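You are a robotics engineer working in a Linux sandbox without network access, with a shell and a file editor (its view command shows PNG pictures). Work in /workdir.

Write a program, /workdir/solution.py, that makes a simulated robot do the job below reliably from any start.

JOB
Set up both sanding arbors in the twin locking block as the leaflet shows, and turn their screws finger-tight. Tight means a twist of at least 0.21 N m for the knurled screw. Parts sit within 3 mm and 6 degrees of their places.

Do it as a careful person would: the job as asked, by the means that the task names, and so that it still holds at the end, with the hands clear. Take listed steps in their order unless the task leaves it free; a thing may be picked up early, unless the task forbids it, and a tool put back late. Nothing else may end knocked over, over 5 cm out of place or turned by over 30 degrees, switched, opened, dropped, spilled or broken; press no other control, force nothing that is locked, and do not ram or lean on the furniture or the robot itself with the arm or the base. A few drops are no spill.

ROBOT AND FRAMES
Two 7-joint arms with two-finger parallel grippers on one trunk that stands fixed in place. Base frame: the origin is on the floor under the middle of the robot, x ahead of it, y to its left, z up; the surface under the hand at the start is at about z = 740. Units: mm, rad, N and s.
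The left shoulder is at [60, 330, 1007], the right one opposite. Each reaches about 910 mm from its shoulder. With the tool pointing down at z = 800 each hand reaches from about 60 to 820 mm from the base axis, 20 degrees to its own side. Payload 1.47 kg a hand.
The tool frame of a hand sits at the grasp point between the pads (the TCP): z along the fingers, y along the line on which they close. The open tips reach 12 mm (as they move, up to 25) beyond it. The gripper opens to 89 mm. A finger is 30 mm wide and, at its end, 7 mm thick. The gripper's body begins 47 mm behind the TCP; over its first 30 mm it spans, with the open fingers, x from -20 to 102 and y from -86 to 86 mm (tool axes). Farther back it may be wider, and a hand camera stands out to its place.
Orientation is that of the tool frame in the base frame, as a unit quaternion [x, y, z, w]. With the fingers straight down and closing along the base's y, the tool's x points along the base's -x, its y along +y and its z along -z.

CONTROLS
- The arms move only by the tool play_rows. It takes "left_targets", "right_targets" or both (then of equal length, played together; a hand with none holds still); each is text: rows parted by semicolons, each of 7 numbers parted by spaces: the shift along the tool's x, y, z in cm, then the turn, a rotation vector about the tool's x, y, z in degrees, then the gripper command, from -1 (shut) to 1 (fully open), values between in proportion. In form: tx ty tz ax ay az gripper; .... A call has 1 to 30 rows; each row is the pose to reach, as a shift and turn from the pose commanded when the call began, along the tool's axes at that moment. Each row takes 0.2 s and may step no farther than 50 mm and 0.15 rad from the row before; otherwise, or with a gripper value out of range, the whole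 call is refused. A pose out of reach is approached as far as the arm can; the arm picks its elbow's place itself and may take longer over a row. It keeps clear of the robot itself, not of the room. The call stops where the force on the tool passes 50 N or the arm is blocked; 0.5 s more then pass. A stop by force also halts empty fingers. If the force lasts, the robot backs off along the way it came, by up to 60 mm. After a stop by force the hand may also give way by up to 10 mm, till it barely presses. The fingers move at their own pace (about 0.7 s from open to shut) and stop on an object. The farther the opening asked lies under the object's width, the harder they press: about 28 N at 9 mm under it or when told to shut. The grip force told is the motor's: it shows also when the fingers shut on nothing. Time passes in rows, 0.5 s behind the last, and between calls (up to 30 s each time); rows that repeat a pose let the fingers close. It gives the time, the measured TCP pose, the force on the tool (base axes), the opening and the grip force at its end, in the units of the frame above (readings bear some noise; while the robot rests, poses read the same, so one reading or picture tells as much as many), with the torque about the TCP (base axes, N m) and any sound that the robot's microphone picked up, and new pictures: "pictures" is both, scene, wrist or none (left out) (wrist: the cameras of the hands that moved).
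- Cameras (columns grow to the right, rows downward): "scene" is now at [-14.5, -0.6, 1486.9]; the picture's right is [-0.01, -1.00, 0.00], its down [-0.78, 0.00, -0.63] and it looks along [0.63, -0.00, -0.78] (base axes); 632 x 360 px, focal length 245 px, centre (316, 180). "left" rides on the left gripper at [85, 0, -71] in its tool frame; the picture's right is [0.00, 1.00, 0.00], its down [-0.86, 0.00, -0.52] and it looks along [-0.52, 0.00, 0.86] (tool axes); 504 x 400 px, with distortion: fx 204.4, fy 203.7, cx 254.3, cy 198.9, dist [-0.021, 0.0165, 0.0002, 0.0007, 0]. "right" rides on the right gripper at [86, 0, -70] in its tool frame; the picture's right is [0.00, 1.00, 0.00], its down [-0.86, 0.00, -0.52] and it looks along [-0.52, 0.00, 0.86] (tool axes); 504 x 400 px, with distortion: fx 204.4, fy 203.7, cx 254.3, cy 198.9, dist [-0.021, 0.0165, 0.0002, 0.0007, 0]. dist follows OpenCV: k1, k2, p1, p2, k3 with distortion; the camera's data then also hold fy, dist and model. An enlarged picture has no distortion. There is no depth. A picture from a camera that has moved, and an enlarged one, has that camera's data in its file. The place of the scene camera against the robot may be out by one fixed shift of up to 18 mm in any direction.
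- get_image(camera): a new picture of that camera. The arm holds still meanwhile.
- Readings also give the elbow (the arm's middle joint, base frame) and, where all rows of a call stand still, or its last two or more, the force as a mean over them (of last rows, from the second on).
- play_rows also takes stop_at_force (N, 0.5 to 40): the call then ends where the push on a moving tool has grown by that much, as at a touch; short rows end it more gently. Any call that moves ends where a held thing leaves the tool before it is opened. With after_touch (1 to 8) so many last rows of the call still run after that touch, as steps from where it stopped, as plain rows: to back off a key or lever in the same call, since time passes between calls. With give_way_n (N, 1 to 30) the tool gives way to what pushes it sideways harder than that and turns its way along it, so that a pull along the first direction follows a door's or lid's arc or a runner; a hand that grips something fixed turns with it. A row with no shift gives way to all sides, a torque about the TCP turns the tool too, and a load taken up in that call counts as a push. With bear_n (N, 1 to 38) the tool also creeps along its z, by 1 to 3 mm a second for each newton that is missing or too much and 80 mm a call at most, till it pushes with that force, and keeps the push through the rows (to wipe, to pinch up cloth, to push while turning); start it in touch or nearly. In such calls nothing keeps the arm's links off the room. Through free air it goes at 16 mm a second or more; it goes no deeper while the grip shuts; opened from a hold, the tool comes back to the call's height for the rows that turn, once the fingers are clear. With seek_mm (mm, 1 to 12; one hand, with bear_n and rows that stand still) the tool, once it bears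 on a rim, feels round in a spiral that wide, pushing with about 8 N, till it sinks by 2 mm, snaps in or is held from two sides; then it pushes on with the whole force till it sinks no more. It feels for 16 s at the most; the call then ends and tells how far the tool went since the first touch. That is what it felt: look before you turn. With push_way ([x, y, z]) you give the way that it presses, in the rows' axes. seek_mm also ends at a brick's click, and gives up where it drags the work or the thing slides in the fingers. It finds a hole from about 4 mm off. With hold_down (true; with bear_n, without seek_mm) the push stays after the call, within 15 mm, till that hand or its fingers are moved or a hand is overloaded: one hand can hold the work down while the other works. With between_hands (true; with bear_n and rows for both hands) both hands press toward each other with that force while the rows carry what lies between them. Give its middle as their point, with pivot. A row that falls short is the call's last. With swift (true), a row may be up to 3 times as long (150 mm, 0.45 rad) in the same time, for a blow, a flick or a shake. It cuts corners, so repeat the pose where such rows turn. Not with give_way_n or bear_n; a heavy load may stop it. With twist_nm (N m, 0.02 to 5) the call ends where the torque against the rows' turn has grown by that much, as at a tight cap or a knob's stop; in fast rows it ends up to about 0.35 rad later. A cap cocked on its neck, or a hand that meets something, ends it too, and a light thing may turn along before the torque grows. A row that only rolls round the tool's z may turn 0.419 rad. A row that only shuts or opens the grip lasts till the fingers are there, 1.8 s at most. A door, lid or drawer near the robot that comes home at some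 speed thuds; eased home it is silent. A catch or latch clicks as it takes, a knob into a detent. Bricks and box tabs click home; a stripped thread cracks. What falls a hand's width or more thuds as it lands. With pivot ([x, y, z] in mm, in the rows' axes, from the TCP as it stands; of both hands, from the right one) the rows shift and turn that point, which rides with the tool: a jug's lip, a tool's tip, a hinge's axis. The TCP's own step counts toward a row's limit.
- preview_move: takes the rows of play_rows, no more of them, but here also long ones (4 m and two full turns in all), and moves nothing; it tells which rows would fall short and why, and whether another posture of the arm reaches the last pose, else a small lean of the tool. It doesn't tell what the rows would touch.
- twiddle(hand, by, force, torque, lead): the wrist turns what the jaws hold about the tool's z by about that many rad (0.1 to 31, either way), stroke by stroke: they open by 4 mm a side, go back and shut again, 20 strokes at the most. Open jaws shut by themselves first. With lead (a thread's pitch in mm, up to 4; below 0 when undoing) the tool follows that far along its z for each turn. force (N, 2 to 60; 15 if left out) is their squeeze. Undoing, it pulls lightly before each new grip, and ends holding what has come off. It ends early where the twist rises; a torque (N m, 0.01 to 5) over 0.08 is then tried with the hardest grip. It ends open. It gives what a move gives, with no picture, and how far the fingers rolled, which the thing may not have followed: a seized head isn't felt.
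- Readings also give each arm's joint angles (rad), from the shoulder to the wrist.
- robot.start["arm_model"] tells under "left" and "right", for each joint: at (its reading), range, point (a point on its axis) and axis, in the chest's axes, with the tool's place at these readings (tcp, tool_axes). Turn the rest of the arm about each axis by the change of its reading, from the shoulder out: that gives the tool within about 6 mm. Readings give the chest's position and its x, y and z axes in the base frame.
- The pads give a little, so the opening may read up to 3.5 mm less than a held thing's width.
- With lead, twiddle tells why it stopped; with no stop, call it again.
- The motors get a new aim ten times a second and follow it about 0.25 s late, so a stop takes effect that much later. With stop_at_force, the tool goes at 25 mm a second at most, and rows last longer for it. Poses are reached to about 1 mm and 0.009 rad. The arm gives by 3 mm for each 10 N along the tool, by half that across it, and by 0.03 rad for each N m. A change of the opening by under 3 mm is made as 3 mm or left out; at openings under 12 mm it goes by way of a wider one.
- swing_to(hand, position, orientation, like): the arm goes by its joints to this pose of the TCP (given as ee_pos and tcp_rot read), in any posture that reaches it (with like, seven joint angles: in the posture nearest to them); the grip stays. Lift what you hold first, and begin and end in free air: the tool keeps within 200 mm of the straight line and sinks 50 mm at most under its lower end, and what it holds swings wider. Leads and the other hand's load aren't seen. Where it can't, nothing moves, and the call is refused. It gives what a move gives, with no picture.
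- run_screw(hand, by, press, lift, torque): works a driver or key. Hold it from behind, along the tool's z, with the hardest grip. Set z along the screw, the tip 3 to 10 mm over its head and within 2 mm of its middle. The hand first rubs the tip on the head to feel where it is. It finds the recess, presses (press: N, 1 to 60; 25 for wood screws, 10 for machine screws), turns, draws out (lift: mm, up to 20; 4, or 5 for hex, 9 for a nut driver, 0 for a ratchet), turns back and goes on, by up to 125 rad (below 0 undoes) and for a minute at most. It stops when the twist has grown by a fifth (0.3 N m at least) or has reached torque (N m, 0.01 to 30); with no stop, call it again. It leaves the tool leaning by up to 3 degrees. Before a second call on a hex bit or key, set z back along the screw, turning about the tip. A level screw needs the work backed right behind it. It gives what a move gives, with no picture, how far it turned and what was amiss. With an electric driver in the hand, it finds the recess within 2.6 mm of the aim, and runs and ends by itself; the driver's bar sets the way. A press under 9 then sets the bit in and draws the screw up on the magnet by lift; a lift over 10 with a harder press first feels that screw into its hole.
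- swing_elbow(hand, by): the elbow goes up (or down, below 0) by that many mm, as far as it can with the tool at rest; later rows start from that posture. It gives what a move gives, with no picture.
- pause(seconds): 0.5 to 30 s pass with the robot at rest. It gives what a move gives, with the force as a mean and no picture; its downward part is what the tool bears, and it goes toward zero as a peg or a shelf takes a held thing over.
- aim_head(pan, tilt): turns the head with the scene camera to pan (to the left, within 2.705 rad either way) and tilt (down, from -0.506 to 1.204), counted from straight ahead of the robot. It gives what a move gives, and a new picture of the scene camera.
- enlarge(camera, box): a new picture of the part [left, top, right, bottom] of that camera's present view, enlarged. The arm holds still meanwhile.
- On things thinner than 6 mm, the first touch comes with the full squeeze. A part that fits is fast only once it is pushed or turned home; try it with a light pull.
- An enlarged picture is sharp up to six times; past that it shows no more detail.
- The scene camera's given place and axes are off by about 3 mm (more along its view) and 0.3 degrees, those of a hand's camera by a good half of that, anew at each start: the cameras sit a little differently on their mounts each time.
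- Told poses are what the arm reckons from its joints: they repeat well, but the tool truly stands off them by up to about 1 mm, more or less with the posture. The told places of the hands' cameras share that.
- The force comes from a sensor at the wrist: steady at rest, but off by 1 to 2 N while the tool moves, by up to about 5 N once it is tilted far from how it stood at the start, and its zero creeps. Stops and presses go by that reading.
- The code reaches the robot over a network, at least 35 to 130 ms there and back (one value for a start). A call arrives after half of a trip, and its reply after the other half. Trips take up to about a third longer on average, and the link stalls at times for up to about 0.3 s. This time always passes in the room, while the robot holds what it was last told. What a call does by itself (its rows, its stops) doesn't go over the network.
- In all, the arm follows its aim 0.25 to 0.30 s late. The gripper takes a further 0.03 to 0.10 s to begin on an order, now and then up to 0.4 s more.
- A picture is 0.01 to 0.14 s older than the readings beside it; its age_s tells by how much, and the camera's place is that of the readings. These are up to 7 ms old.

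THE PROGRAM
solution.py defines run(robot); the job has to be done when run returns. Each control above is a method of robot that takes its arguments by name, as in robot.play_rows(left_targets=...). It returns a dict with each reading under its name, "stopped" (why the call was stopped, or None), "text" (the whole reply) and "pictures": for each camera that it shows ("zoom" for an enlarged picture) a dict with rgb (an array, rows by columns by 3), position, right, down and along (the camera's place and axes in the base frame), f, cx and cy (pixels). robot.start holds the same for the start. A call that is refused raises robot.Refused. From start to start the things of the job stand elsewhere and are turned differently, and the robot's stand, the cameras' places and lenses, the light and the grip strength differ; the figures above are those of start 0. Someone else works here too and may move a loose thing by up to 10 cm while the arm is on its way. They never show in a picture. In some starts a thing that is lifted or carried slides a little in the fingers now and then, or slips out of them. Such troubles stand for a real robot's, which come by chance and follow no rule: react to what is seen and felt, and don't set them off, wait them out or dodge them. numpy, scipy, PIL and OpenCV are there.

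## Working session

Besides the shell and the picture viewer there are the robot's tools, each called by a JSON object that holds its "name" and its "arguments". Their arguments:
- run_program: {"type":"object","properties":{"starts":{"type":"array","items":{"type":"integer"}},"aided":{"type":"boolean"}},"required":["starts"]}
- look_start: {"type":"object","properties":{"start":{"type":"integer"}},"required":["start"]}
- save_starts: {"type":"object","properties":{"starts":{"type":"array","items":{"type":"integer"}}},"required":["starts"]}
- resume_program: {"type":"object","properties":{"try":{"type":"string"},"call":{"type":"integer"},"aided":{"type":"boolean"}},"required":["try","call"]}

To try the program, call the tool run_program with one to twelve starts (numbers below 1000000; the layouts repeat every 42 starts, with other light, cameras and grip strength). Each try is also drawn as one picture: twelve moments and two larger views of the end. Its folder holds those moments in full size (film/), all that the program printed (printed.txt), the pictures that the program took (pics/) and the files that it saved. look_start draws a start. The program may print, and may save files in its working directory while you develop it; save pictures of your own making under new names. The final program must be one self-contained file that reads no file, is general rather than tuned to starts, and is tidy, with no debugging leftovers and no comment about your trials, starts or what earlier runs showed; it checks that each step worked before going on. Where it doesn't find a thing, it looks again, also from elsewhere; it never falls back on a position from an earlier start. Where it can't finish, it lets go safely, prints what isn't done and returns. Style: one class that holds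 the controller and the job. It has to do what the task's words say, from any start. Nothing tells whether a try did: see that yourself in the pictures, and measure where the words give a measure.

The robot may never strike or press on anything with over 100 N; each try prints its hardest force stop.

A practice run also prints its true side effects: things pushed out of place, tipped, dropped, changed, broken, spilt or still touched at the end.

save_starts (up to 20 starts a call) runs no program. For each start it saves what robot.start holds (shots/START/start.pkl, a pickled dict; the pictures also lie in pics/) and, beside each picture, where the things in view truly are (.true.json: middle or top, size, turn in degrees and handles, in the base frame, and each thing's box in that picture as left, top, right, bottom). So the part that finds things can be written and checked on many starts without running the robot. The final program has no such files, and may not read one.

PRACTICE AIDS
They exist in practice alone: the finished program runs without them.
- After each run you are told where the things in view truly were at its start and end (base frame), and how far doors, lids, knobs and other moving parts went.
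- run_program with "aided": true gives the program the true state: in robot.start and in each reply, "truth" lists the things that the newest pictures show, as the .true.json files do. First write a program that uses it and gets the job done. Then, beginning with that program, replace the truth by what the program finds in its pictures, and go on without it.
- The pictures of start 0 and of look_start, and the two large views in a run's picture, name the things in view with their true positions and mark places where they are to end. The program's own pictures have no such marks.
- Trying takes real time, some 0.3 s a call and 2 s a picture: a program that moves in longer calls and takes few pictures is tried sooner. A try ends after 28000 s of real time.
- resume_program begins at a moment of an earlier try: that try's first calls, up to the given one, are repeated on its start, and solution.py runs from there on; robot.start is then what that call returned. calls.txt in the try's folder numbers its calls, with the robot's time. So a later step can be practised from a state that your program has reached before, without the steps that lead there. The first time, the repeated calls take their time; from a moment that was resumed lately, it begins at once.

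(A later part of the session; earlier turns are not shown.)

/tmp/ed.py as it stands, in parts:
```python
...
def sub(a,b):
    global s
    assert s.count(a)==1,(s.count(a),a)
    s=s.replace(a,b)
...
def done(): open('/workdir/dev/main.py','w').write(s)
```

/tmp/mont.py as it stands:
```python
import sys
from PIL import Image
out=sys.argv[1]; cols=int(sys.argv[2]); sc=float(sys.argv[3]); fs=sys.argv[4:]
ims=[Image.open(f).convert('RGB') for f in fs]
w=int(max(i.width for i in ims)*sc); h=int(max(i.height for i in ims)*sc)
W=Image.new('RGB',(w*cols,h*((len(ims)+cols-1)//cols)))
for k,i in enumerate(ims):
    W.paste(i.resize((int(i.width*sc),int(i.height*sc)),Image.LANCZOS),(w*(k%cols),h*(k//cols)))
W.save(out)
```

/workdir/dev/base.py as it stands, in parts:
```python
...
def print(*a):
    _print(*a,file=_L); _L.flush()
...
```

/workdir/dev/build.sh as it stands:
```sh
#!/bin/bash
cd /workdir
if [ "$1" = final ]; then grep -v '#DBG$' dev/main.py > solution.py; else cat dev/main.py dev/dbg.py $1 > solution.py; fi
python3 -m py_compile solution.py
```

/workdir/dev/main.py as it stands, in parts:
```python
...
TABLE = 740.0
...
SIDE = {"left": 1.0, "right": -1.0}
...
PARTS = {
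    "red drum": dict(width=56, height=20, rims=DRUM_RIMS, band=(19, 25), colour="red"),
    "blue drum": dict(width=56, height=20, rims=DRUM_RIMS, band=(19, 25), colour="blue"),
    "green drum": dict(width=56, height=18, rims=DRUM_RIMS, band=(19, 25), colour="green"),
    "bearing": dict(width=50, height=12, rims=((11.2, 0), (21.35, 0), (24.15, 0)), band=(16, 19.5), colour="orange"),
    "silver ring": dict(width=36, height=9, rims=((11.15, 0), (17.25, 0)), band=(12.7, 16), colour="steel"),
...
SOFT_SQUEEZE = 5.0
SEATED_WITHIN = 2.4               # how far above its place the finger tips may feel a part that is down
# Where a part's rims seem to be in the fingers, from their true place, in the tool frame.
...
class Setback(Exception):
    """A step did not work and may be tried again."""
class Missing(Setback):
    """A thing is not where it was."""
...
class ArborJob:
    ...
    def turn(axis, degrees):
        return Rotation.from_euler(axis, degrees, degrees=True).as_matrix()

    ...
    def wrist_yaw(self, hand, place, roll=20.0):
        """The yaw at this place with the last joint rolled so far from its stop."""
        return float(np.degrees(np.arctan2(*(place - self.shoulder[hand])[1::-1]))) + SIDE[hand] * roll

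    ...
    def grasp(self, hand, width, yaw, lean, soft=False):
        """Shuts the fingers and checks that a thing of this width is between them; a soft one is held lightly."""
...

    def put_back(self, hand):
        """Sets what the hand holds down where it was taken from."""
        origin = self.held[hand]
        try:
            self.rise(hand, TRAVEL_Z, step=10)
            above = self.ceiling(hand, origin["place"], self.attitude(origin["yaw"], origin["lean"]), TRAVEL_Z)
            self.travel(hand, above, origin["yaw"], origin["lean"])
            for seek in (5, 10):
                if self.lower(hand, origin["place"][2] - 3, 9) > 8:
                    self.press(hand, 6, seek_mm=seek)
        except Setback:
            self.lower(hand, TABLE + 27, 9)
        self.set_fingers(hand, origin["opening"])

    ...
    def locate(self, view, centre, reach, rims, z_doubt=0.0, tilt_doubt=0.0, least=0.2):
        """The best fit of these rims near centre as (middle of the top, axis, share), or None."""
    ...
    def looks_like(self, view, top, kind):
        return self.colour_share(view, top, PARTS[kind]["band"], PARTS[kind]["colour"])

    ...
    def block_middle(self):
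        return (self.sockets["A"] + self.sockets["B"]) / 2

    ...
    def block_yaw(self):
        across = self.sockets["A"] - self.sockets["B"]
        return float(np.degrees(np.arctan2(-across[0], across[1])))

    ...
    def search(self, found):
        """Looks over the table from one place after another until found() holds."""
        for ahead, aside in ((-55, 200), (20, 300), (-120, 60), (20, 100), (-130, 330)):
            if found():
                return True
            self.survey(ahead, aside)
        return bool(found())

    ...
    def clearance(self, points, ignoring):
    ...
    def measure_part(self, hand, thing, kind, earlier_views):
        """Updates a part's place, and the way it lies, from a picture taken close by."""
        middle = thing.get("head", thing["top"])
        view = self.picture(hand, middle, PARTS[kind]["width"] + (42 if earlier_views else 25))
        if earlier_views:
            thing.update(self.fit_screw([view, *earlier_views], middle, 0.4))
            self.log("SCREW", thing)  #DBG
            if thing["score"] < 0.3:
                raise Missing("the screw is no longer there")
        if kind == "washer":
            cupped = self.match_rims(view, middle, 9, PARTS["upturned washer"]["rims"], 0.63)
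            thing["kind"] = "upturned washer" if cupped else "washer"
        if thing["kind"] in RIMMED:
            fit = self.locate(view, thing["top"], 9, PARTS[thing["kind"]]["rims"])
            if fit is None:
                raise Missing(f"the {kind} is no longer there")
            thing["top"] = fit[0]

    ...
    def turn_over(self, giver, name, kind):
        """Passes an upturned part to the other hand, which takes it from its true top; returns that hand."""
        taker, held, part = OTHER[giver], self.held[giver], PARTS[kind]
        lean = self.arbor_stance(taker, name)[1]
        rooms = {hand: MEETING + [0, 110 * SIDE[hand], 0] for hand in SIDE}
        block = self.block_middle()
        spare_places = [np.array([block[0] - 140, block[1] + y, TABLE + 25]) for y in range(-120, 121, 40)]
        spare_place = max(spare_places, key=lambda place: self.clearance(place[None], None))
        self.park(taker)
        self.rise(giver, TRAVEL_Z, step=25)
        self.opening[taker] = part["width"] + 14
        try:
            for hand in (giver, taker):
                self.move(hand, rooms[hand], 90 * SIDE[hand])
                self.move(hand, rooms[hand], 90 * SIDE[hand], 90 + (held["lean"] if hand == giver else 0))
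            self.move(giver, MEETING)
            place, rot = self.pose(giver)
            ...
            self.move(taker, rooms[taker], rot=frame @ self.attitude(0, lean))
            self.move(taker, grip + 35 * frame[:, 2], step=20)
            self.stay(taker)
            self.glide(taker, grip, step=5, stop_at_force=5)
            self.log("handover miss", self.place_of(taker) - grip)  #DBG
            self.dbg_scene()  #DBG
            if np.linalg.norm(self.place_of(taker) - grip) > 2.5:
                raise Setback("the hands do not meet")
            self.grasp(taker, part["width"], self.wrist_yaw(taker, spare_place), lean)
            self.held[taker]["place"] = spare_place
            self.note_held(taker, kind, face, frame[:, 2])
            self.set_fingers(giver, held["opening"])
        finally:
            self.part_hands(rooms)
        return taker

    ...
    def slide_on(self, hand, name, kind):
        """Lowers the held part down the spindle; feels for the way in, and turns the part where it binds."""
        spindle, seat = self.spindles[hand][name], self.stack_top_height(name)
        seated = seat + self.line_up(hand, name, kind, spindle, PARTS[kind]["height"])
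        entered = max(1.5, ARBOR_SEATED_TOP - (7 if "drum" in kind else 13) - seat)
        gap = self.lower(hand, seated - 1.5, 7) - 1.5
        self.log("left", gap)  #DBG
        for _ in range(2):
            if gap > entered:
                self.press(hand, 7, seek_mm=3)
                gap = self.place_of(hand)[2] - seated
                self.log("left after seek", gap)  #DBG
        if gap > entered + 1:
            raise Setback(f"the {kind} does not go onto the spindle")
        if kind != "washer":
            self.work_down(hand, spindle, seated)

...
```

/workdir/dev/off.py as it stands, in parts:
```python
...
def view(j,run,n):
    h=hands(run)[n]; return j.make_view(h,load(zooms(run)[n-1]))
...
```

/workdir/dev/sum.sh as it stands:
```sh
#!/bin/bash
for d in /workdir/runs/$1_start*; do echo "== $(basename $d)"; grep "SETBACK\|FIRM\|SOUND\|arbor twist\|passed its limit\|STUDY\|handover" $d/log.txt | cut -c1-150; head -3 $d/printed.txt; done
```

```bash
cd /workdir; dev/sum.sh 039 | grep -v FIRM; grep -n "STEP B blue" -A40 runs/039_start153/log.txt | cut -c1-220 | head -90; ls runs/039_start153/pics | tail -40; cat dev/pk.sh
```

```text
== 039_start145
== 039_start146
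== 039_start147
[309] SETBACK Setback('the silver ring is no longer there')
[316] SETBACK Setback('the silver ring is no longer there')
[547] SETBACK Missing('the green drum is no longer there')
== 039_start148
== 039_start149
== 039_start150
[445] SETBACK Astray('the silver ring is not on the spindle')
[662] SOUND heard: thud
[671] SETBACK Astray('the washer is not on the spindle')
== 039_start152
== 039_start153
[371] SOUND heard: thud, thud
[384] SETBACK Astray('the blue drum is not on the spindle')
[447] SOUND heard: thud
[463] SETBACK Astray('the blue drum is not on the spindle')
Stopped: no blue drum is to be seen. Not done: blue drum on B, silver ring on A, red drum on A, silver ring on B, green drum on B, washer on A, washer on B, screw on A, screw on B
== 039_start154
== 039_start155
[301] SETBACK Setback('the silver ring is no longer there')
[977] SETBACK Astray('the screw is not in the arbor')
[1029] SETBACK Astray('the screw is not in the arbor')
== 039_start168
[294] SETBACK Setback('the silver ring is no longer there')
[509] SETBACK Missing('the green drum is no longer there')
== 039_start183
[414] SETBACK Astray('the silver ring is not on the spindle')
[544] SETBACK Missing('the fingers did not close on it')
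[583] SOUND heard: thud
[592] SETBACK Astray('the silver ring is not on the spindle')
342:[349] === STEP B blue drum
343-[350]   . r [598.3, -84.6, 1010.5] yaw 5 F [-0.2, 0.5, -0.1] Tz 0.02 w 26.4 0.0 j [0.4, 0.4, 0.0, 1.4, -0.0, 1.4, -2.8]   
344-[353]   . r [436.0, -129.8, 1010.0] yaw 8 F [-0.1, 0.2, -0.5] Tz 0.01 w 88.7 0.1 j [0.4, -0.2, 0.1, 2.1, 0.0, 1.2, -2.8]   
345-[353]   . r [436.3, -131.1, 1009.3] yaw 8 F [-0.1, 0.5, -0.7] Tz 0.01 w 88.7 0.1 j [0.4, -0.2, 0.1, 2.1, 0.0, 1.2, -2.8]   
346-[353]   . pic 44 right
347-[353] stock [('blue drum', [437.0, -131.0], 0.99), ('green drum', [556.0, -256.0], 0.97), ('silver ring', [410.0, -50.0], 1.0), ('screw', [546.0, -138.0], 0.35)]
348-[353] plan blue drum right (11.964285714285714, 10.316167087173703, 0.0, 70)
349-[355]   . r [436.9, -131.2, 989.8] yaw 10 F [0.0, 0.4, -0.6] Tz 0.02 w 69.9 0.1 j [0.4, -0.2, 0.0, 2.1, 0.0, 1.2, -2.8]   
350-[357]   . r [437.2, -130.8, 865.1] yaw 10 F [-0.1, 0.3, -0.6] Tz 0.01 w 69.9 0.1 j [0.4, 0.0, 0.1, 2.4, -0.0, 0.8, -2.8]   
351-[360]   . r [437.4, -130.6, 812.7] yaw 10 F [-0.3, 0.5, -0.5] Tz 0.01 w 69.9 0.0 j [0.4, 0.1, 0.1, 2.4, -0.0, 0.6, -2.8] {'stop_at_force': 7}  
352-[360]   . pic 45 right
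353-[360] locate [ 436.8 -131.2  760. ] -> (array([ 436.46, -131.36,  760.  ]), array([-0., -0.,  1.]), 0.8333333333333334) [0.94, 0.25]
354-[361]   . r [436.4, -130.7, 811.1] yaw 10 F [-0.1, 0.4, -0.6] Tz 0.02 w 69.9 0.0 j [0.4, 0.1, 0.1, 2.4, -0.0, 0.6, -2.8]   
355-[364]   . r [436.3, -130.5, 765.1] yaw 10 F [0.0, 0.5, -0.5] Tz 0.01 w 69.9 0.0 j [0.4, 0.2, 0.1, 2.4, -0.0, 0.5, -2.8] {'stop_at_force': 7}  
356-[366]   . r [436.3, -130.5, 765.3] yaw 10 F [-0.1, 0.5, 0.0] Tz 0.0 w 53.9 7.4 j [0.4, 0.2, 0.1, 2.4, -0.0, 0.5, -2.8]   
357-[366] grasp 56 53.9 7.4
358-[366]   . r [436.3, -130.5, 765.3] yaw 10 F [-0.2, 0.4, 0.0] Tz 0.0 w 53.9 7.9 j [0.4, 0.2, 0.1, 2.4, -0.0, 0.5, -2.8]   
359-[366]   . pic 46 right
360-[366] locate [ 438.11 -130.5   758.48] -> (array([ 438.86, -131.14,  758.12]), array([-0.03, -0.01,  1.  ]), 0.96875) [0.93, 0.91, 0.81]
361-[366] held blue drum expected [-1.71  0.    6.7 ] seen [-2.33 -0.76  7.07] tilt -1.92 0.97
362-[370]   . r [436.4, -131.9, 994.9] yaw 10 F [-0.1, 0.4, -1.5] Tz 0.01 w 53.9 7.7 j [0.4, -0.2, 0.1, 2.1, 0.0, 1.2, -2.8]   
363-[371]   . r [517.6, -109.0, 996.3] yaw 7 F [0.1, 0.7, -0.5] Tz 0.01 w 50.8 0.1 j [0.4, 0.1, 0.1, 1.8, -0.0, 1.2, -2.8]  stopped in row 5 (right hand): the held thing left the tool; the commanded pose is now the measu
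364-[371]   . newkey heard thud, thud
365-[371]   . newkey stopped in row 5 (right hand) the held thing left the tool; the commanded pose is now the measured one
366-[371] SOUND heard: thud, thud
367-[372]   . r [517.2, -109.1, 996.1] yaw 7 F [0.0, 0.6, -0.7] Tz 0.01 w 67.9 0.0 j [0.4, 0.1, 0.1, 1.8, -0.0, 1.2, -2.8]   
368-[373]   . r [517.8, -109.1, 1010.0] yaw 7 F [0.1, 0.5, -0.8] Tz 0.01 w 26.4 0.0 j [0.4, 0.1, 0.1, 1.8, -0.0, 1.2, -2.8]   
369-[375]   . r [598.9, -84.1, 1010.4] yaw 5 F [-0.2, 0.5, -0.6] Tz 0.01 w 26.4 0.0 j [0.4, 0.4, 0.1, 1.4, -0.0, 1.4, -2.8]   
370-[377]   . r [598.5, -83.7, 981.5] yaw 4 F [-0.2, 0.7, -0.8] Tz 0.02 w 26.4 0.1 j [0.4, 0.4, 0.1, 1.4, -0.0, 1.3, -2.8]   
371-[378]   . r [598.5, -84.9, 980.0] yaw 4 F [-0.2, 0.6, -0.6] Tz 0.02 w 26.4 0.0 j [0.4, 0.4, 0.1, 1.5, -0.0, 1.3, -2.8]   
372-[382]   . r [598.4, -84.8, 917.6] yaw 4 F [-0.2, 0.3, -0.5] Tz 0.01 w 26.4 0.2 j [0.4, 0.5, 0.1, 1.6, -0.0, 1.1, -2.8] {'stop_at_force': 5}  
373-[382] touch blue drum -5.91 [-0.2, 0.3, -0.5]
374-[384]   . r [598.1, -84.3, 981.7] yaw 4 F [0.0, 0.3, -0.6] Tz 0.01 w 26.4 0.1 j [0.4, 0.4, 0.1, 1.5, -0.0, 1.3, -2.8]   
375-[384] SETBACK Astray('the blue drum is not on the spindle')
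376-[385]   . r [598.0, -84.5, 1010.0] yaw 4 F [-0.1, 0.5, -0.4] Tz 0.0 w 26.4 0.0 j [0.4, 0.4, 0.1, 1.4, -0.0, 1.4, -2.8]   
377-[388]   . r [360.1, -400.8, 1078.3] yaw -33 F [0.1, 0.5, -0.7] Tz 0.01 w 26.4 0.1 j [0.1, -0.6, -0.2, 2.2, -0.1, 1.5, -2.7]   
378-[391]   . l [518.1, 181.2, 1101.0] yaw 2 F [0.3, -0.3, -0.1] Tz 0.0 w 88.7 0.0 j [-0.1, 0.0, 0.4, 1.6, -0.0, 1.5, -2.8]   
379-[392]   . l [518.6, 181.3, 1100.9] yaw 2 F [0.0, 0.0, -0.6] Tz 0.01 w 88.7 0.1 j [-0.1, 0.0, 0.4, 1.6, -0.0, 1.5, -2.8]   
380-[392]   . pic 48 left
381-[394]   . r [519.1, -217.9, 1099.0] yaw -6 F [-0.2, 0.2, -0.6] Tz 0.0 w 88.7 0.1 j [0.3, -0.0, -0.1, 1.7, 0.0, 1.5, -2.8]   
382-[395]   . r [519.0, -218.9, 1099.5] yaw -6 F [0.0, 0.5, -0.4] Tz 0.01 w 88.7 0.1 j [0.3, -0.0, -0.1, 1.7, 0.0, 1.5, -2.8]   
--
386:[395] === STEP B blue drum
387-[400]   . r [359.8, -400.6, 1078.8] yaw -33 F [-0.1, 0.3, -0.5] Tz 0.01 w 88.7 0.0 j [0.1, -0.6, -0.2, 2.2, -0.1, 1.5, -2.6]   
388-[405]   . l [599.2, -84.1, 1010.9] yaw 143 F [0.5, 0.5, 0.0] Tz 0.0 w 65.5 0.1 j [0.5, 0.6, 0.2, 1.2, -0.1, 1.2, 0.1]   
389-[406]   . l [600.2, -84.4, 982.4] yaw 143 F [0.3, 0.0, 0.1] Tz 0.01 w 65.5 0.1 j [0.5, 0.6, 0.2, 1.3, -0.1, 1.1, 0.1]   
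390-[407]   . l [599.5, -83.8, 981.1] yaw 143 F [0.2, 0.3, -0.1] Tz 0.01 w 65.5 0.1 j [0.5, 0.6, 0.2, 1.3, -0.1, 1.1, 0.1]   
391-[407]   . pic 50 left
392-[407] locate [598.8  -84.23 929.  ] -> (array([598.97, -84.35, 929.  ]), array([-0.,  0.,  1.]), 0.9865813084567586) [0.91]
393-[407] spindle left B [598.97 -84.35 929.  ]
394-[408]   . l [598.8, -84.9, 1010.1] yaw 143 F [0.1, 0.0, 0.2] Tz 0.02 w 65.5 0.1 j [0.5, 0.6, 0.2, 1.2, -0.1, 1.2, 0.1]   
395-[413]   . l [512.1, 28.5, 1009.8] yaw -14 F [-0.2, 0.0, -0.1] Tz 0.01 w 88.7 0.1 j [0.0, 0.3, 0.6, 1.6, -0.2, 1.3, -2.7]   
396-[414]   . l [512.1, 28.5, 1009.9] yaw -14 F [0.0, -0.2, -0.1] Tz 0.01 w 88.7 0.1 j [0.0, 0.3, 0.6, 1.6, -0.2, 1.3, -2.7]   
397-[414]   . pic 51 left
398-[414] stock [('blue drum', [513.0, 23.0], 0.94), ('silver ring', [410.0, -50.0], 0.99), ('washer', [480.0, 108.0], 0.99), ('silver ring', [412.0, 50.0], 0.91)]
399-[414] plan blue drum left (2.9285714285714284, -9.110462285728417, -12.0, 70)
400-[417]   . l [514.3, 24.0, 989.5] yaw -9 F [0.1, -0.1, -0.3] Tz 0.02 w 69.6 0.1 j [0.0, 0.1, 0.6, 1.9, -0.2, 1.0, -2.6]   
401-[419]   . l [513.9, 22.9, 866.7] yaw -9 F [0.1, 0.1, -0.1] Tz 0.03 w 69.6 0.0 j [0.1, 0.3, 0.6, 2.1, -0.4, 0.7, -2.4]   
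402-[422]   . l [514.3, 23.2, 816.1] yaw -9 F [-0.2, -0.3, -0.5] Tz 0.03 w 69.6 0.1 j [0.1, 0.4, 0.5, 2.1, -0.6, 0.6, -2.3] {'stop_at_force': 7}  
403-[422]   . pic 52 left
404-[422] locate [512.62  23.44 760.  ] -> (array([520.39,  29.75, 760.  ]), array([ 0., -0.,  1.]), 0.25573603451872867) [0.46, 0.27]
405-[423]   . l [522.3, 28.9, 813.7] yaw -9 F [0.1, 0.0, -0.4] Tz 0.03 w 69.6 0.0 j [0.1, 0.4, 0.5, 2.1, -0.6, 0.6, -2.3]   
406-[426]   . l [522.2, 29.8, 766.8] yaw -9 F [0.1, -0.1, -0.5] Tz 0.02 w 69.6 0.0 j [0.1, 0.5, 0.4, 2.1, -0.7, 0.5, -2.2] {'stop_at_force': 7}  
407-[427]   . l [522.0, 29.1, 768.7] yaw -9 F [-1.1, -0.7, 2.2] Tz 0.01 w 54.5 8.2 j [0.1, 0.5, 0.5, 2.1, -0.7, 0.5, -2.2]   
408-[427] grasp 56 54.5 8.2
409-[428]   . l [522.0, 29.1, 768.7] yaw -9 F [-0.8, -0.7, 1.8] Tz 0.01 w 54.5 8.9 j [0.1, 0.5, 0.5, 2.1, -0.7, 0.5, -2.2]   
410-[428]   . pic 53 left
411-[428] locate [522.84  29.26 758.83] -> (array([529.4 ,  23.68, 754.87]), array([-0.01,  0.  ,  1.  ]), 0.2219156832434237) [0.32, 0.32, 0.32]
412-[428] held blue drum expected [1.8  0.   9.54] seen [-4.58 -4.47 14.96] tilt -0.46 0.22
413-[431]   . l [523.1, 29.9, 994.8] yaw -9 F [0.1, 0.3, -1.3] Tz 0.01 w 53.9 7.4 j [-0.0, 0.2, 0.7, 1.9, -0.2, 1.0, -2.6]   
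414-[433]   . l [599.7, -84.7, 994.7] yaw -17 F [0.6, 0.1, -0.6] Tz 0.02 w 53.9 8.6 j [0.3, 0.7, 0.6, 1.2, -0.5, 1.2, -2.5]   
415-[434]   . l [600.0, -84.1, 981.1] yaw -18 F [0.0, 0.4, -0.8] Tz 0.0 w 53.9 8.2 j [0.3, 0.7, 0.6, 1.2, -0.5, 1.2, -2.5]   
416-[434]   . l [599.9, -83.8, 980.4] yaw -18 F [0.0, 0.0, -0.9] Tz 0.02 w 53.9 8.3 j [0.3, 0.7, 0.6, 1.2, -0.5, 1.2, -2.5]   
417-[434]   . pic 54 left
418-[434] locate [606.27 -90.49 966.29] -> (array([611.52, -95.72, 964.66]), array([ 0.02, -0.01,  1.  ]), 0.2051359464530833) [0.32, 0.32, 0.32]
419-[434] held blue drum expected [-4.58 -4.47 14.96] seen [-10.68  -7.85  17.93] tilt 1.36 0.21
420-[434] moved in hand [-6.11 -3.39  2.97] 1.82
421-[435]   . l [596.1, -74.9, 966.7] yaw -18 F [-0.2, 0.2, -1.2] Tz 0.01 w 53.9 8.0 j [0.2, 0.6, 0.6, 1.4, -0.5, 1.1, -2.5]   
422-[437]   . l [596.5, -75.3, 957.1] yaw -18 F [-0.1, -0.2, -1.3] Tz 0.02 w 53.9 7.6 j [0.2, 0.6, 0.6, 1.4, -0.5, 1.1, -2.5] {'stop_at_force': 7} stopped in row 6 (left hand): the force on the tool changed by as much as
423-[437]   . newkey stopped in row 6 (left hand) the force on the tool changed by as much as was asked; the commanded pose now li
424-[437] left 48.43
425-[446]   . l [589.8, -73.7, 882.3] yaw -18 F [-0.8, 0.2, 1.8] Tz 0.03 w 53.9 7.8 j [0.2, 0.7, 0.6, 1.5, -0.6, 0.9, -2.5] {'bear_n': 7, 'push_way': [0.2412, 0.0008, 0.9705], 'seek_mm': 3}  
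426-[446] left after seek -26.37
--
447:[474] === STEP B blue drum
448-[476]   . l [519.1, 181.2, 1100.5] yaw 2 F [-0.3, -0.2, -0.5] Tz 0.01 w 88.7 0.0 j [-0.1, 0.0, 0.4, 1.6, -0.0, 1.5, -2.8]   
449-[476]   . pic 58 left
450-[477]   . r [518.5, -218.8, 1100.2] yaw -6 F [-0.1, 0.6, -0.7] Tz 0.0 w 88.7 0.1 j [0.3, -0.0, -0.1, 1.7, 0.0, 1.5, -2.8]   
451-[477]   . pic 59 right
452-[477] stock [('silver ring', [410.0, -50.0], 0.99), ('silver ring', [411.0, 49.0], 0.99), ('washer', [480.0, 108.0], 0.99), ('washer', [494.0, 43.0], 0.99)]
293_zoom.json
293_zoom.png
297_zoom.json
297_zoom.png
303_zoom.json
303_zoom.png
308_zoom.json
308_zoom.png
321_scene.json
321_scene.png
322_zoom.json
322_zoom.png
326_zoom.json
326_zoom.png
329_zoom.json
329_zoom.png
331_zoom.json
331_zoom.png
333_zoom.json
333_zoom.png
336_zoom.json
336_zoom.png
339_zoom.json
339_zoom.png
344_zoom.json
344_zoom.png
348_zoom.json
348_zoom.png
352_zoom.json
352_zoom.png
357_zoom.json
357_zoom.png
360_zoom.json
360_zoom.png
363_zoom.json
363_zoom.png
366_scene.json
366_scene.png
367_zoom.json
367_zoom.png
#!/bin/bash
# pk.sh run scale cols n1 n2 ...: montage of the n-th zoom pictures
r=$1; sc=$2; c=$3; shift 3
ls /workdir/runs/$r/pics/*zoom.png | sort -V > /tmp/l.txt
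python3 /tmp/mont.py /tmp/m.png $c $sc $(for n in "$@"; do sed -n "${n}p" /tmp/l.txt; done)
```

View /workdir/runs/039_start153/film.png

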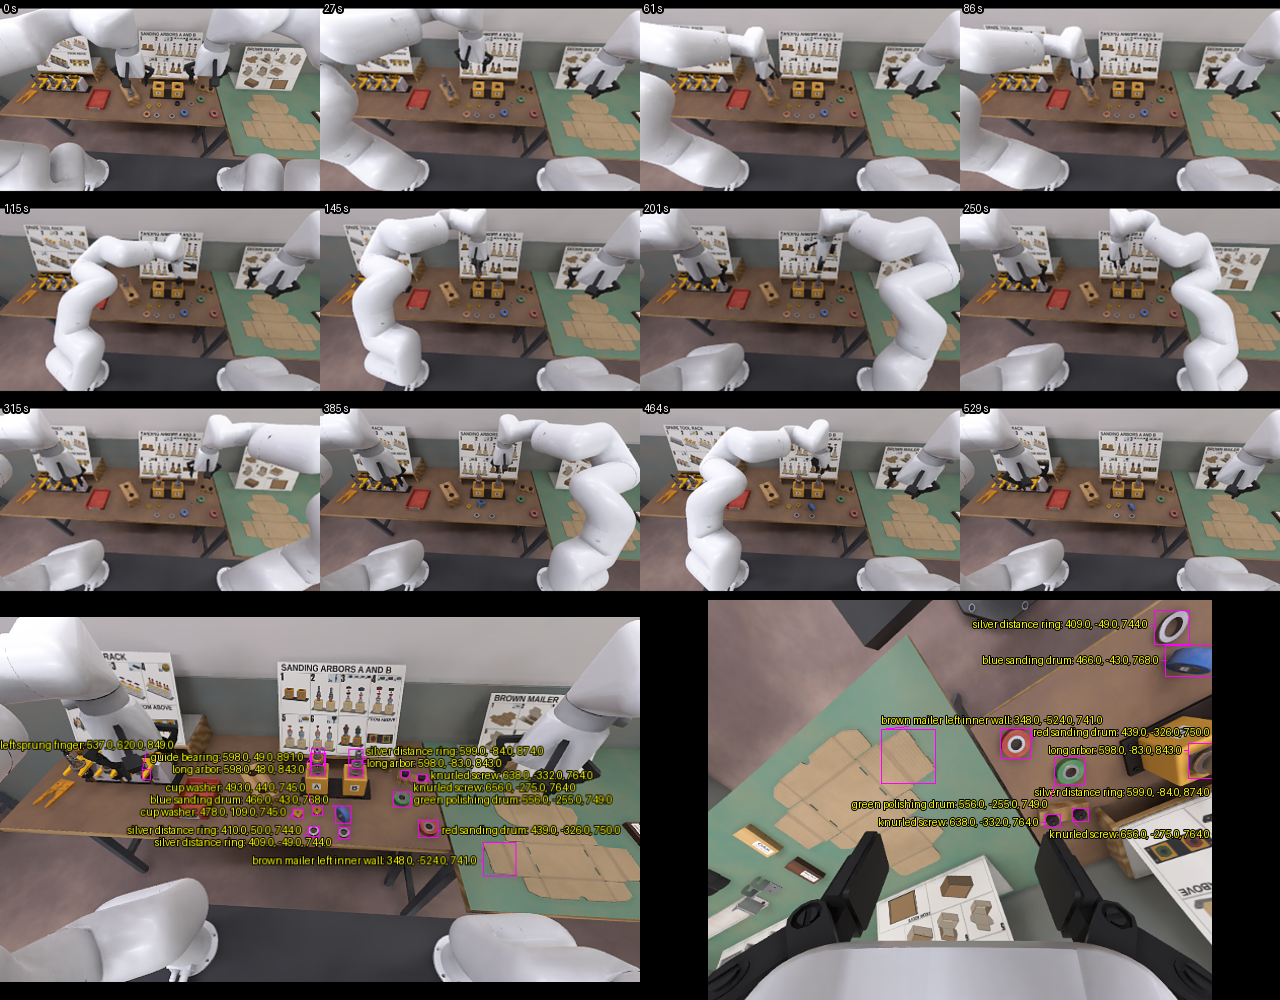

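```bash
cd /workdir; dev/pk.sh 039_start153 0.9 3 47 51 52 53 54 55; sed -n 425,446p runs/039_start153/log.txt | cut -c1-200
```

```text
[446]   . l [589.8, -73.7, 882.3] yaw -18 F [-0.8, 0.2, 1.8] Tz 0.03 w 53.9 7.8 j [0.2, 0.7, 0.6, 1.5, -0.6, 0.9, -2.5] {'bear_n': 7, 'push_way': [0.2412, 0.0008, 0.9705], 'seek_mm': 3}  
[446] left after seek -26.37
[447]   . l [589.7, -73.5, 881.2] yaw -18 F [-0.1, 0.2, -0.3] Tz 0.03 w 67.6 0.0 j [0.2, 0.7, 0.6, 1.5, -0.6, 0.9, -2.5]   thud
[447] SOUND heard: thud
[449]   . l [589.6, -73.6, 980.6] yaw -18 F [-0.2, 0.6, -0.5] Tz 0.0 w 67.6 0.1 j [0.2, 0.6, 0.7, 1.4, -0.5, 1.1, -2.5]   
[450]   . l [590.3, -74.0, 1010.1] yaw -18 F [-0.1, -0.2, 0.2] Tz 0.04 w 27.5 0.0 j [0.2, 0.6, 0.7, 1.3, -0.5, 1.2, -2.6]   
[456]   . l [594.9, -81.2, 1009.6] yaw 142 F [-0.2, 0.2, -0.7] Tz 0.02 w 27.5 0.0 j [0.5, 0.6, 0.2, 1.2, -0.1, 1.2, 0.1]   
[457]   . l [595.3, -81.6, 984.5] yaw 142 F [-0.2, 0.2, 0.5] Tz 0.01 w 27.5 0.0 j [0.5, 0.6, 0.2, 1.3, -0.1, 1.1, 0.1]   
[458]   . l [595.0, -81.1, 981.8] yaw 143 F [0.1, -0.1, -0.6] Tz 0.01 w 27.5 0.1 j [0.5, 0.6, 0.2, 1.3, -0.1, 1.1, 0.1]   
[461]   . l [594.5, -81.2, 919.8] yaw 143 F [0.1, -0.4, -0.3] Tz 0.03 w 27.5 0.0 j [0.5, 0.6, 0.2, 1.4, -0.2, 0.9, 0.1] {'stop_at_force': 5}  
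[461] touch blue drum -6.29 [0.1, -0.4, -0.3]
[463]   . l [594.8, -81.4, 981.0] yaw 143 F [0.2, -0.2, -0.2] Tz 0.02 w 27.5 0.1 j [0.5, 0.6, 0.2, 1.3, -0.1, 1.1, 0.1]   
[463] SETBACK Astray('the blue drum is not on the spindle')
[464]   . l [594.3, -81.9, 1010.0] yaw 143 F [-0.1, 0.1, 0.2] Tz 0.03 w 27.5 0.1 j [0.5, 0.6, 0.2, 1.2, -0.1, 1.2, 0.1]   
[469]   . l [518.0, 181.8, 1100.4] yaw 2 F [-0.2, 0.0, -0.7] Tz 0.01 w 88.7 0.1 j [-0.1, 0.0, 0.4, 1.6, -0.0, 1.5, -2.8]   
[470]   . l [519.4, 181.5, 1100.3] yaw 2 F [-0.3, -0.4, -0.8] Tz 0.01 w 88.7 0.0 j [-0.1, 0.0, 0.4, 1.6, -0.0, 1.5, -2.8]   
[470]   . pic 56 left
[473]   . r [518.5, -217.2, 1100.4] yaw -6 F [0.3, 0.5, -0.7] Tz 0.0 w 88.7 0.1 j [0.3, -0.0, -0.1, 1.7, -0.0, 1.5, -2.8]   
[474]   . r [518.3, -219.0, 1100.2] yaw -6 F [-0.1, 0.4, -0.7] Tz 0.0 w 88.7 0.1 j [0.3, -0.0, -0.1, 1.7, 0.0, 1.5, -2.8]   
[474]   . pic 57 right
[474] stock [('silver ring', [410.0, -50.0], 0.99), ('silver ring', [411.0, 49.0], 0.99), ('washer', [480.0, 108.0], 0.99), ('washer', [494.0, 43.0], 0.99), ('screw', [460.0, -26.0], 0.53)]
[474] stock [('red drum', [439.0, -327.0], 1.0), ('green drum', [557.0, -256.0], 0.99), ('silver ring', [410.0, -49.0], 0.99), ('washer', [494.0, 43.0], 0.97), ('screw', [656.0, -277.0], 0.73), ('scre
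```

View /tmp/m.png

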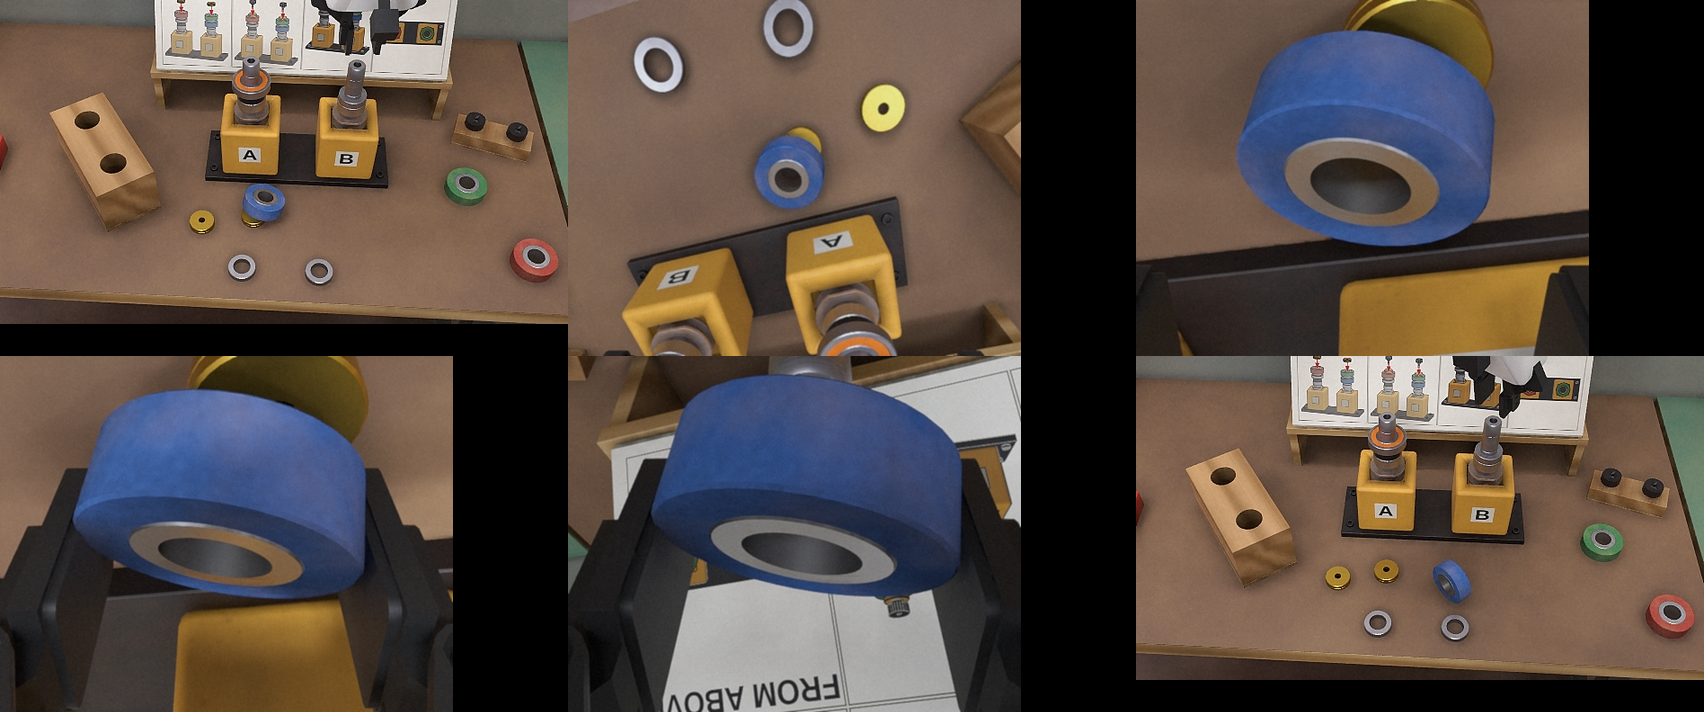

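```bash
cd /workdir; cat > /tmp/shares.py <<'E'
import glob,re,collections,numpy as np
held=collections.defaultdict(list); meas=collections.defaultdict(list); lefts=collections.defaultdict(list)
for f in sorted(glob.glob('runs/0[23]*_start*/log.txt')):
    if int(f[5:8])<23: continue
    L=open(f).read().split('\n'); kind=None; pend=None; first=False
    for i,l in enumerate(L):
        m=re.search(r'=== STEP \w (.*)',l)
        if m: kind=m.group(1)
        if '] plan ' in l: pend=True
        if pend and '] locate ' in l:
            m=re.search(r'\), ([0-9.]+)\) \[',l)
            meas[kind].append((float(m.group(1)) if m else 0.0,f[5:-8],l[:7])); pend=False; first=True
        m=re.search(r'\] held (.*) expected .* ([0-9.]+)$',l)
        if m: held[(m.group(1),'first' if first else 'second')].append((float(m.group(2)),f[5:-8],l[:7])); first=False
        m=re.search(r'\] left (after seek )?(-?[0-9.]+)$',l)
        if m: lefts[kind].append((float(m.group(2)),f[5:-8],l[:7]))
for name,D in (('meas',meas),('held',held),('left',lefts)):
    for k,v in sorted(D.items()):
        v.sort(); print(name,k,len(v),'p5 %.2f'%np.percentile([a[0] for a in v],5),[(round(a[0],2),a[1][:3]+'/'+a[1][9:],a[2].strip()) for a in v[:4]])
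E
python3 /tmp/shares.py
```

```text
meas bearing 127 p5 0.41 [(0.0, '029/21', '[227] l'), (0.0, '032/91', '[260] l'), (0.0, '034/106', '[250] l'), (0.0, '037/143', '[261] l')]
meas black ring 129 p5 0.43 [(0.0, '024/48', '[181] l'), (0.0, '034/101', '[199] l'), (0.41, '037/151', '[201] l'), (0.42, '035/151', '[194] l')]
meas blue drum 121 p5 0.50 [(0.0, '035/131', '[353] l'), (0.0, '035/134', '[341] l'), (0.26, '039/153', '[422] l'), (0.48, '023/9', '[315] l')]
meas green drum 123 p5 0.50 [(0.0, '024/53', '[531] l'), (0.0, '034/107', '[546] l'), (0.0, '034/110', '[557] l'), (0.0, '037/137', '[539] l')]
meas red drum 120 p5 0.50 [(0.0, '032/92', '[427] l'), (0.0, '035/132', '[458] l'), (0.49, '028/59', '[427] l'), (0.49, '032/87', '[480] l')]
meas screw 232 p5 0.42 [(0.4, '031/70', '[727] l'), (0.4, '024/46', '[1114]'), (0.4, '023/4', '[968] l'), (0.41, '032/95', '[1019]')]
meas silver ring 367 p5 0.50 [(0.0, '030/144', '[435] l'), (0.0, '034/108', '[302] l'), (0.0, '035/126', '[313] l'), (0.48, '028/58', '[515] l')]
meas washer 244 p5 0.50 [(0.0, '031/70', '[584] l'), (0.0, '032/85', '[641] l'), (0.5, '023/13', '[602] l'), (0.5, '023/13', '[653] l')]
held ('bearing', 'first') 120 p5 0.85 [(0.8, '030/67', '[371] h'), (0.81, '037/235', '[303] h'), (0.83, '039/154', '[258] h'), (0.84, '028/61', '[239] h')]
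held ('bearing', 'second') 116 p5 0.89 [(0.66, '037/235', '[312] h'), (0.82, '037/151', '[293] h'), (0.83, '030/67', '[379] h'), (0.86, '034/106', '[290] h')]
held ('black ring', 'first') 125 p5 0.46 [(0.42, '035/151', '[200] h'), (0.43, '031/109', '[230] h'), (0.44, '030/67', '[263] h'), (0.44, '031/64', '[218] h')]
held ('black ring', 'second') 116 p5 0.45 [(0.42, '030/25', '[230] h'), (0.42, '039/153', '[232] h'), (0.43, '023/42', '[197] h'), (0.44, '034/111', '[214] h')]
held ('blue drum', 'first') 119 p5 0.95 [(0.22, '039/153', '[428] h'), (0.94, '035/134', '[377] h'), (0.95, '023/12', '[346] h'), (0.95, '029/23', '[324] h')]
held ('blue drum', 'second') 115 p5 0.92 [(0.21, '039/153', '[434] h'), (0.91, '024/44', '[374] h'), (0.91, '031/65', '[368] h'), (0.91, '035/135', '[379] h')]
held ('green drum', 'first') 116 p5 0.96 [(0.95, '028/55', '[529] h'), (0.95, '032/88', '[519] h'), (0.95, '032/92', '[533] h'), (0.96, '023/13', '[557] h')]
held ('green drum', 'second') 114 p5 0.92 [(0.91, '031/66', '[650] h'), (0.91, '032/89', '[613] h'), (0.91, '034/110', '[596] h'), (0.91, '035/132', '[590] h')]
held ('red drum', 'first') 115 p5 0.96 [(0.94, '030/25', '[552] h'), (0.95, '023/19', '[435] h'), (0.95, '024/53', '[452] h'), (0.95, '028/102', '[463] h')]
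held ('red drum', 'second') 114 p5 0.90 [(0.86, '030/25', '[562] h'), (0.86, '030/67', '[580] h'), (0.86, '037/151', '[546] h'), (0.86, '037/193', '[578] h')]
held ('screw', 'first') 232 p5 0.40 [(0.37, '023/12', '[659] h'), (0.37, '034/101', '[1036]'), (0.38, '037/136', '[956] h'), (0.38, '037/143', '[963] h')]
held ('screw', 'second') 220 p5 0.43 [(0.38, '031/69', '[994] h'), (0.4, '030/144', '[754] h'), (0.41, '031/104', '[701] h'), (0.41, '031/65', '[974] h')]
held ('silver ring', 'first') 360 p5 0.96 [(0.89, '023/18', '[490] h'), (0.92, '028/102', '[523] h'), (0.92, '030/144', '[565] h'), (0.92, '037/228', '[382] h')]
held ('silver ring', 'second') 345 p5 0.83 [(0.29, '033/90', '[529] h'), (0.31, '033/90', '[542] h'), (0.64, '030/144', '[573] h'), (0.74, '028/61', '[389] h')]
held ('upturned washer', 'first') 2 p5 0.85 [(0.85, '032/89', '[689] h'), (0.89, '028/56', '[761] h')]
held ('washer', 'first') 238 p5 0.86 [(0.54, '023/4', '[645] h'), (0.55, '034/111', '[705] h'), (0.62, '028/86', '[646] h'), (0.63, '034/105', '[742] h')]
held ('washer', 'second') 224 p5 0.78 [(0.49, '034/105', '[653] h'), (0.61, '023/4', '[653] h'), (0.64, '029/27', '[617] h'), (0.64, '031/69', '[660] h')]
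left bearing 121 p5 0.10 [(-4.3, '035/151', '[304] l'), (-0.6, '032/87', '[312] l'), (-0.59, '037/151', '[316] l'), (-0.2, '031/66', '[335] l')]
left black ring 120 p5 -0.70 [(-1.3, '031/71', '[339] l'), (-1.3, '039/145', '[222] l'), (-0.91, '031/66', '[281] l'), (-0.9, '034/110', '[267] l')]
left blue drum 141 p5 -0.59 [(-26.37, '039/153', '[446] l'), (-1.1, '031/70', '[377] l'), (-0.9, '029/28', '[369] l'), (-0.7, '031/71', '[510] l')]
left green drum 149 p5 -0.20 [(-0.6, '032/96', '[563] l'), (-0.5, '024/52', '[569] l'), (-0.5, '028/93', '[623] l'), (-0.4, '034/100', '[604] l')]
left red drum 154 p5 -0.50 [(-1.4, '039/150', '[546] l'), (-1.0, '034/100', '[509] l'), (-1.0, '035/133', '[493] l'), (-0.9, '039/155', '[486] l')]
left silver ring 348 p5 0.20 [(-0.69, '035/135', '[537] l'), (-0.2, '034/101', '[553] l'), (-0.0, '031/69', '[434] l'), (0.1, '023/12', '[403] l')]
left washer 234 p5 0.20 [(-0.1, '024/52', '[612] l'), (0.0, '028/93', '[708] l'), (0.0, '031/66', '[766] l'), (0.01, '034/111', '[715] l')]
```

```bash
cd /workdir; cat /tmp/ed.py; grep -n "held silver\|moved in\|left \|SETBACK\|touch " runs/033_start90/log.txt | cut -c1-170 | head -20; grep -n "locate(" dev/main.py | cut -c1-170
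```

```text
import re
s=open('/workdir/dev/main.py').read()
def sub(a,b):
    global s
    assert s.count(a)==1,(s.count(a),a)
    s=s.replace(a,b)
def rep(start,end,new):
    global s
    i=s.index(start); j=s.index(end,i)
    s=s[:i]+new+s[j:]
def done(): open('/workdir/dev/main.py','w').write(s)
31:[529] held silver ring expected [ 1.52 -0.51 15.67] seen [ 5.9  -0.58 13.5 ] tilt 3.66 0.29
33:[532]   . newkey left joints allow a turn about the tool's z of [0.349, -6.283]
41:[542] held silver ring expected [ 1.52 -0.51 15.67] seen [-2.45 -0.41 16.36] tilt 3.24 0.31
519:    def locate(self, view, centre, reach, rims, z_doubt=0.0, tilt_doubt=0.0, least=0.2):
900:            fit = self.locate(view, top, 12, SPINDLE_RIMS, z_doubt=4.0, least=0.4)
1012:            fit = self.locate(view, top, 9, SPINDLE_RIMS, z_doubt=2.5, least=0.45)
1034:            fit = self.locate(self.picture(hand, socket, 70), socket, 8, SOCKET_RIMS, least=0.3)
1063:        fit = self.locate(view, top + lift, 6, PARTS["washer"]["rims"] if capped else SPINDLE_RIMS, least=0.25)
1128:            fit = self.locate(view, thing["top"], 9, PARTS[thing["kind"]]["rims"])
1228:        fit = self.locate(view, view["tcp"] + view["rot"] @ expected, 6, part["rims"], 2.0, 3.0)
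1346:        fit = self.locate(view, top, 12, PARTS["washer"]["rims"])
```

```bash
cd /workdir; cp dev/main.py dev/main_v12.py; cat > /tmp/e1.py <<'E'
exec(open('/tmp/ed.py').read())
sub('''SEATED_WITHIN = 2.4 ''','''SOUND_FIT = 0.33                  # the share of its rims that fits where a part is level
SEATED_WITHIN = 2.4 ''')
sub('''    def put_back(self, hand):
        """Sets what the hand holds down where it was taken from."""
''','''    def reserve_clear_place(self, hand):
        """Picks the clearest place before the block for setting the held part down, should that be needed."""
        places = [[*self.block_middle()[:2], TABLE + 25] + self.turn("z", self.block_yaw()) @ [away, SIDE[hand] * y, 0]
                  for away in (-105, -140, -175) for y in range(-80, 241, 20)]
        place = max(places, key=lambda place: self.clearance(place[None], None))
        self.held[hand].update(place=place, yaw=self.wrist_yaw(hand, place))

    def put_back(self, hand):
        """Sets what the hand holds down where it was taken from, or on the place reserved for it."""
''')
sub('''        block = self.block_middle()
        spare_places = [np.array([block[0] - 140, block[1] + y, TABLE + 25]) for y in range(-120, 121, 40)]
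        spare_place = max(spare_places, key=lambda place: self.clearance(place[None], None))
''','')
sub('''            self.grasp(taker, part["width"], self.wrist_yaw(taker, spare_place), lean)
            self.held[taker]["place"] = spare_place
''','''            self.grasp(taker, part["width"], 0.0, lean)
            self.reserve_clear_place(taker)
''')
sub('''        """Updates a part's place, and the way it lies, from a picture taken close by."""
''','''        """Updates a part's place, and the way it lies, from a picture taken close by.
        A part that shows its colour but not its level rims lies askew, and keeps the place seen from above."""
''')
sub('''            fit = self.locate(view, thing["top"], 9, PARTS[thing["kind"]]["rims"])
            if fit is None:
                raise Missing(f"the {kind} is no longer there")
            thing["top"] = fit[0]
''','''            fit = self.locate(view, thing["top"], 9, PARTS[thing["kind"]]["rims"], least=SOUND_FIT)
            self.log("MEASURED", fit is not None, self.looks_like(view, thing["top"], thing["kind"]))  #DBG
            if fit:
                thing["top"] = fit[0]
            elif self.looks_like(view, thing["top"], thing["kind"]) < 0.45:
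                raise Missing(f"the {kind} is no longer there")
''')
sub('''        fit = self.locate(view, view["tcp"] + view["rot"] @ expected, 6, part["rims"], 2.0, 3.0)
        if fit is None:
            self.log("NOT SEEN IN HAND")  #DBG
''','''        fit = self.locate(view, view["tcp"] + view["rot"] @ expected, 6, part["rims"], 2.0, 3.0, SOUND_FIT)
        if fit is None:
            self.log("NOT SEEN IN HAND")  #DBG
            if kind != "screw":
                self.reserve_clear_place(hand)
''')
sub('''        if gap > entered + 1:
            raise Setback(f"the {kind} does not go onto the spindle")
''','''        if not -8 < gap <= entered + 1:
            raise Setback(f"the {kind} does not go onto the spindle")
''')
done()
E
python3 /tmp/e1.py; dev/build.sh; awk 'length>120' dev/main.py | grep -v '#DBG'; grep -n "" runs/039_start153/calls.txt | sed -n 215,250p | cut -c1-120; cat dev/probe.py
```

```text
        """The yaw from which the wrist can make a whole stroke clockwise over this arbor, and the lean that it needs."""
215:215 349.6 s play_rows
216:216 350.9 s play_rows
217:217 353.1 s play_rows
218:218 353.9 s play_rows
219:219 353.9 s enlarge
220:220 355.7 s play_rows
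221:221 357.7 s play_rows
222:222 360.6 s play_rows
223:223 360.7 s enlarge
224:224 361.5 s play_rows
225:225 364.6 s play_rows
226:226 366.0 s play_rows
227:227 366.8 s play_rows
228:228 366.8 s enlarge
229:229 370.0 s play_rows
230:230 371.4 s play_rows
231:231 372.6 s play_rows
232:232 373.9 s play_rows
233:233 375.6 s play_rows
234:234 377.1 s play_rows
235:235 378.6 s play_rows
236:236 382.4 s play_rows
237:237 384.4 s play_rows
238:238 384.6 s get_image
239:239 384.6 s enlarge
240:240 385.5 s play_rows
241:241 388.9 s play_rows
242:242 391.4 s play_rows
243:243 392.2 s play_rows
244:244 392.3 s enlarge
245:245 394.8 s play_rows
246:246 395.7 s play_rows
247:247 395.8 s enlarge
248:248 400.7 s play_rows
249:249 405.9 s play_rows
250:250 406.6 s play_rows

class Probe(ArborJob):
    def __init__(self, robot, opening, errors=None, sockets=None):
        self.robot = robot
        st = dict(robot.start); pics = {h: robot.get_image(camera=h)['pictures'][h] for h in SIDE}
        self.state = robot.pause(seconds=0.5)
        self.aim = {h: self.pose(h) for h in SIDE}
        self.opening = dict(opening); self.held = {h: None for h in SIDE}
        self.roll_zero = {'left': -2.4, 'right': -2.4}
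        self.shoulder = {h: np.array([60, 330 * SIDE[h], 1007.]) for h in SIDE}
        self.mount = {}
        for hand in SIDE:
            picture = pics[hand]; place, rot = self.pose(hand)
            axes = np.array([picture["right"], picture["down"], picture["along"]], float)
            self.mount[hand] = dict(place=rot.T @ (np.array(picture["position"]) - place), axes=axes @ rot,
                    f=picture["f"], cx=picture["cx"], cy=picture["cy"], size=picture["rgb"].shape[1::-1])
        self.camera_error = {h: np.r_[e[:3], np.radians(e[3:])] for h, e in (errors or {}).items()}
        self.table_colour = {h: np.array([150., 115, 90]) for h in SIDE}
        self.sockets = sockets or {'A': np.array([598., 49, 828]), 'B': np.array([598., -82.5, 828])}
        self.spindles = {hand: {} for hand in SIDE}
        self.stacks = {"A": [], "B": []}
        self.overviews = []; self.things = []; self.stands = {}; self.to_do = []; self.failed_grasps = []
        self.placed_by = None
```

```bash
cd /workdir; cat > /tmp/e2.py <<'E'
exec(open('/tmp/ed.py').read())
sub('''"""The yaw from which the wrist can make a whole stroke clockwise over this arbor, and the lean that it needs."""''',
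    '''"""The yaw from which the wrist can make a whole clockwise stroke over this arbor, and the lean it needs."""''')
done()
E
python3 /tmp/e2.py; dev/build.sh; awk 'length>120' dev/main.py | grep -v '#DBG'; grep -n "reserve_clear_place\|SOUND_FIT" dev/main.py | cut -c1-140
```

```text
68:SOUND_FIT = 0.33                  # the share of its rims that fits where a part is level
351:    def reserve_clear_place(self, hand):
1137:            fit = self.locate(view, thing["top"], 9, PARTS[thing["kind"]]["rims"], least=SOUND_FIT)
1209:            self.reserve_clear_place(taker)
1236:        fit = self.locate(view, view["tcp"] + view["rot"] @ expected, 6, part["rims"], 2.0, 3.0, SOUND_FIT)
1240:                self.reserve_clear_place(hand)
```

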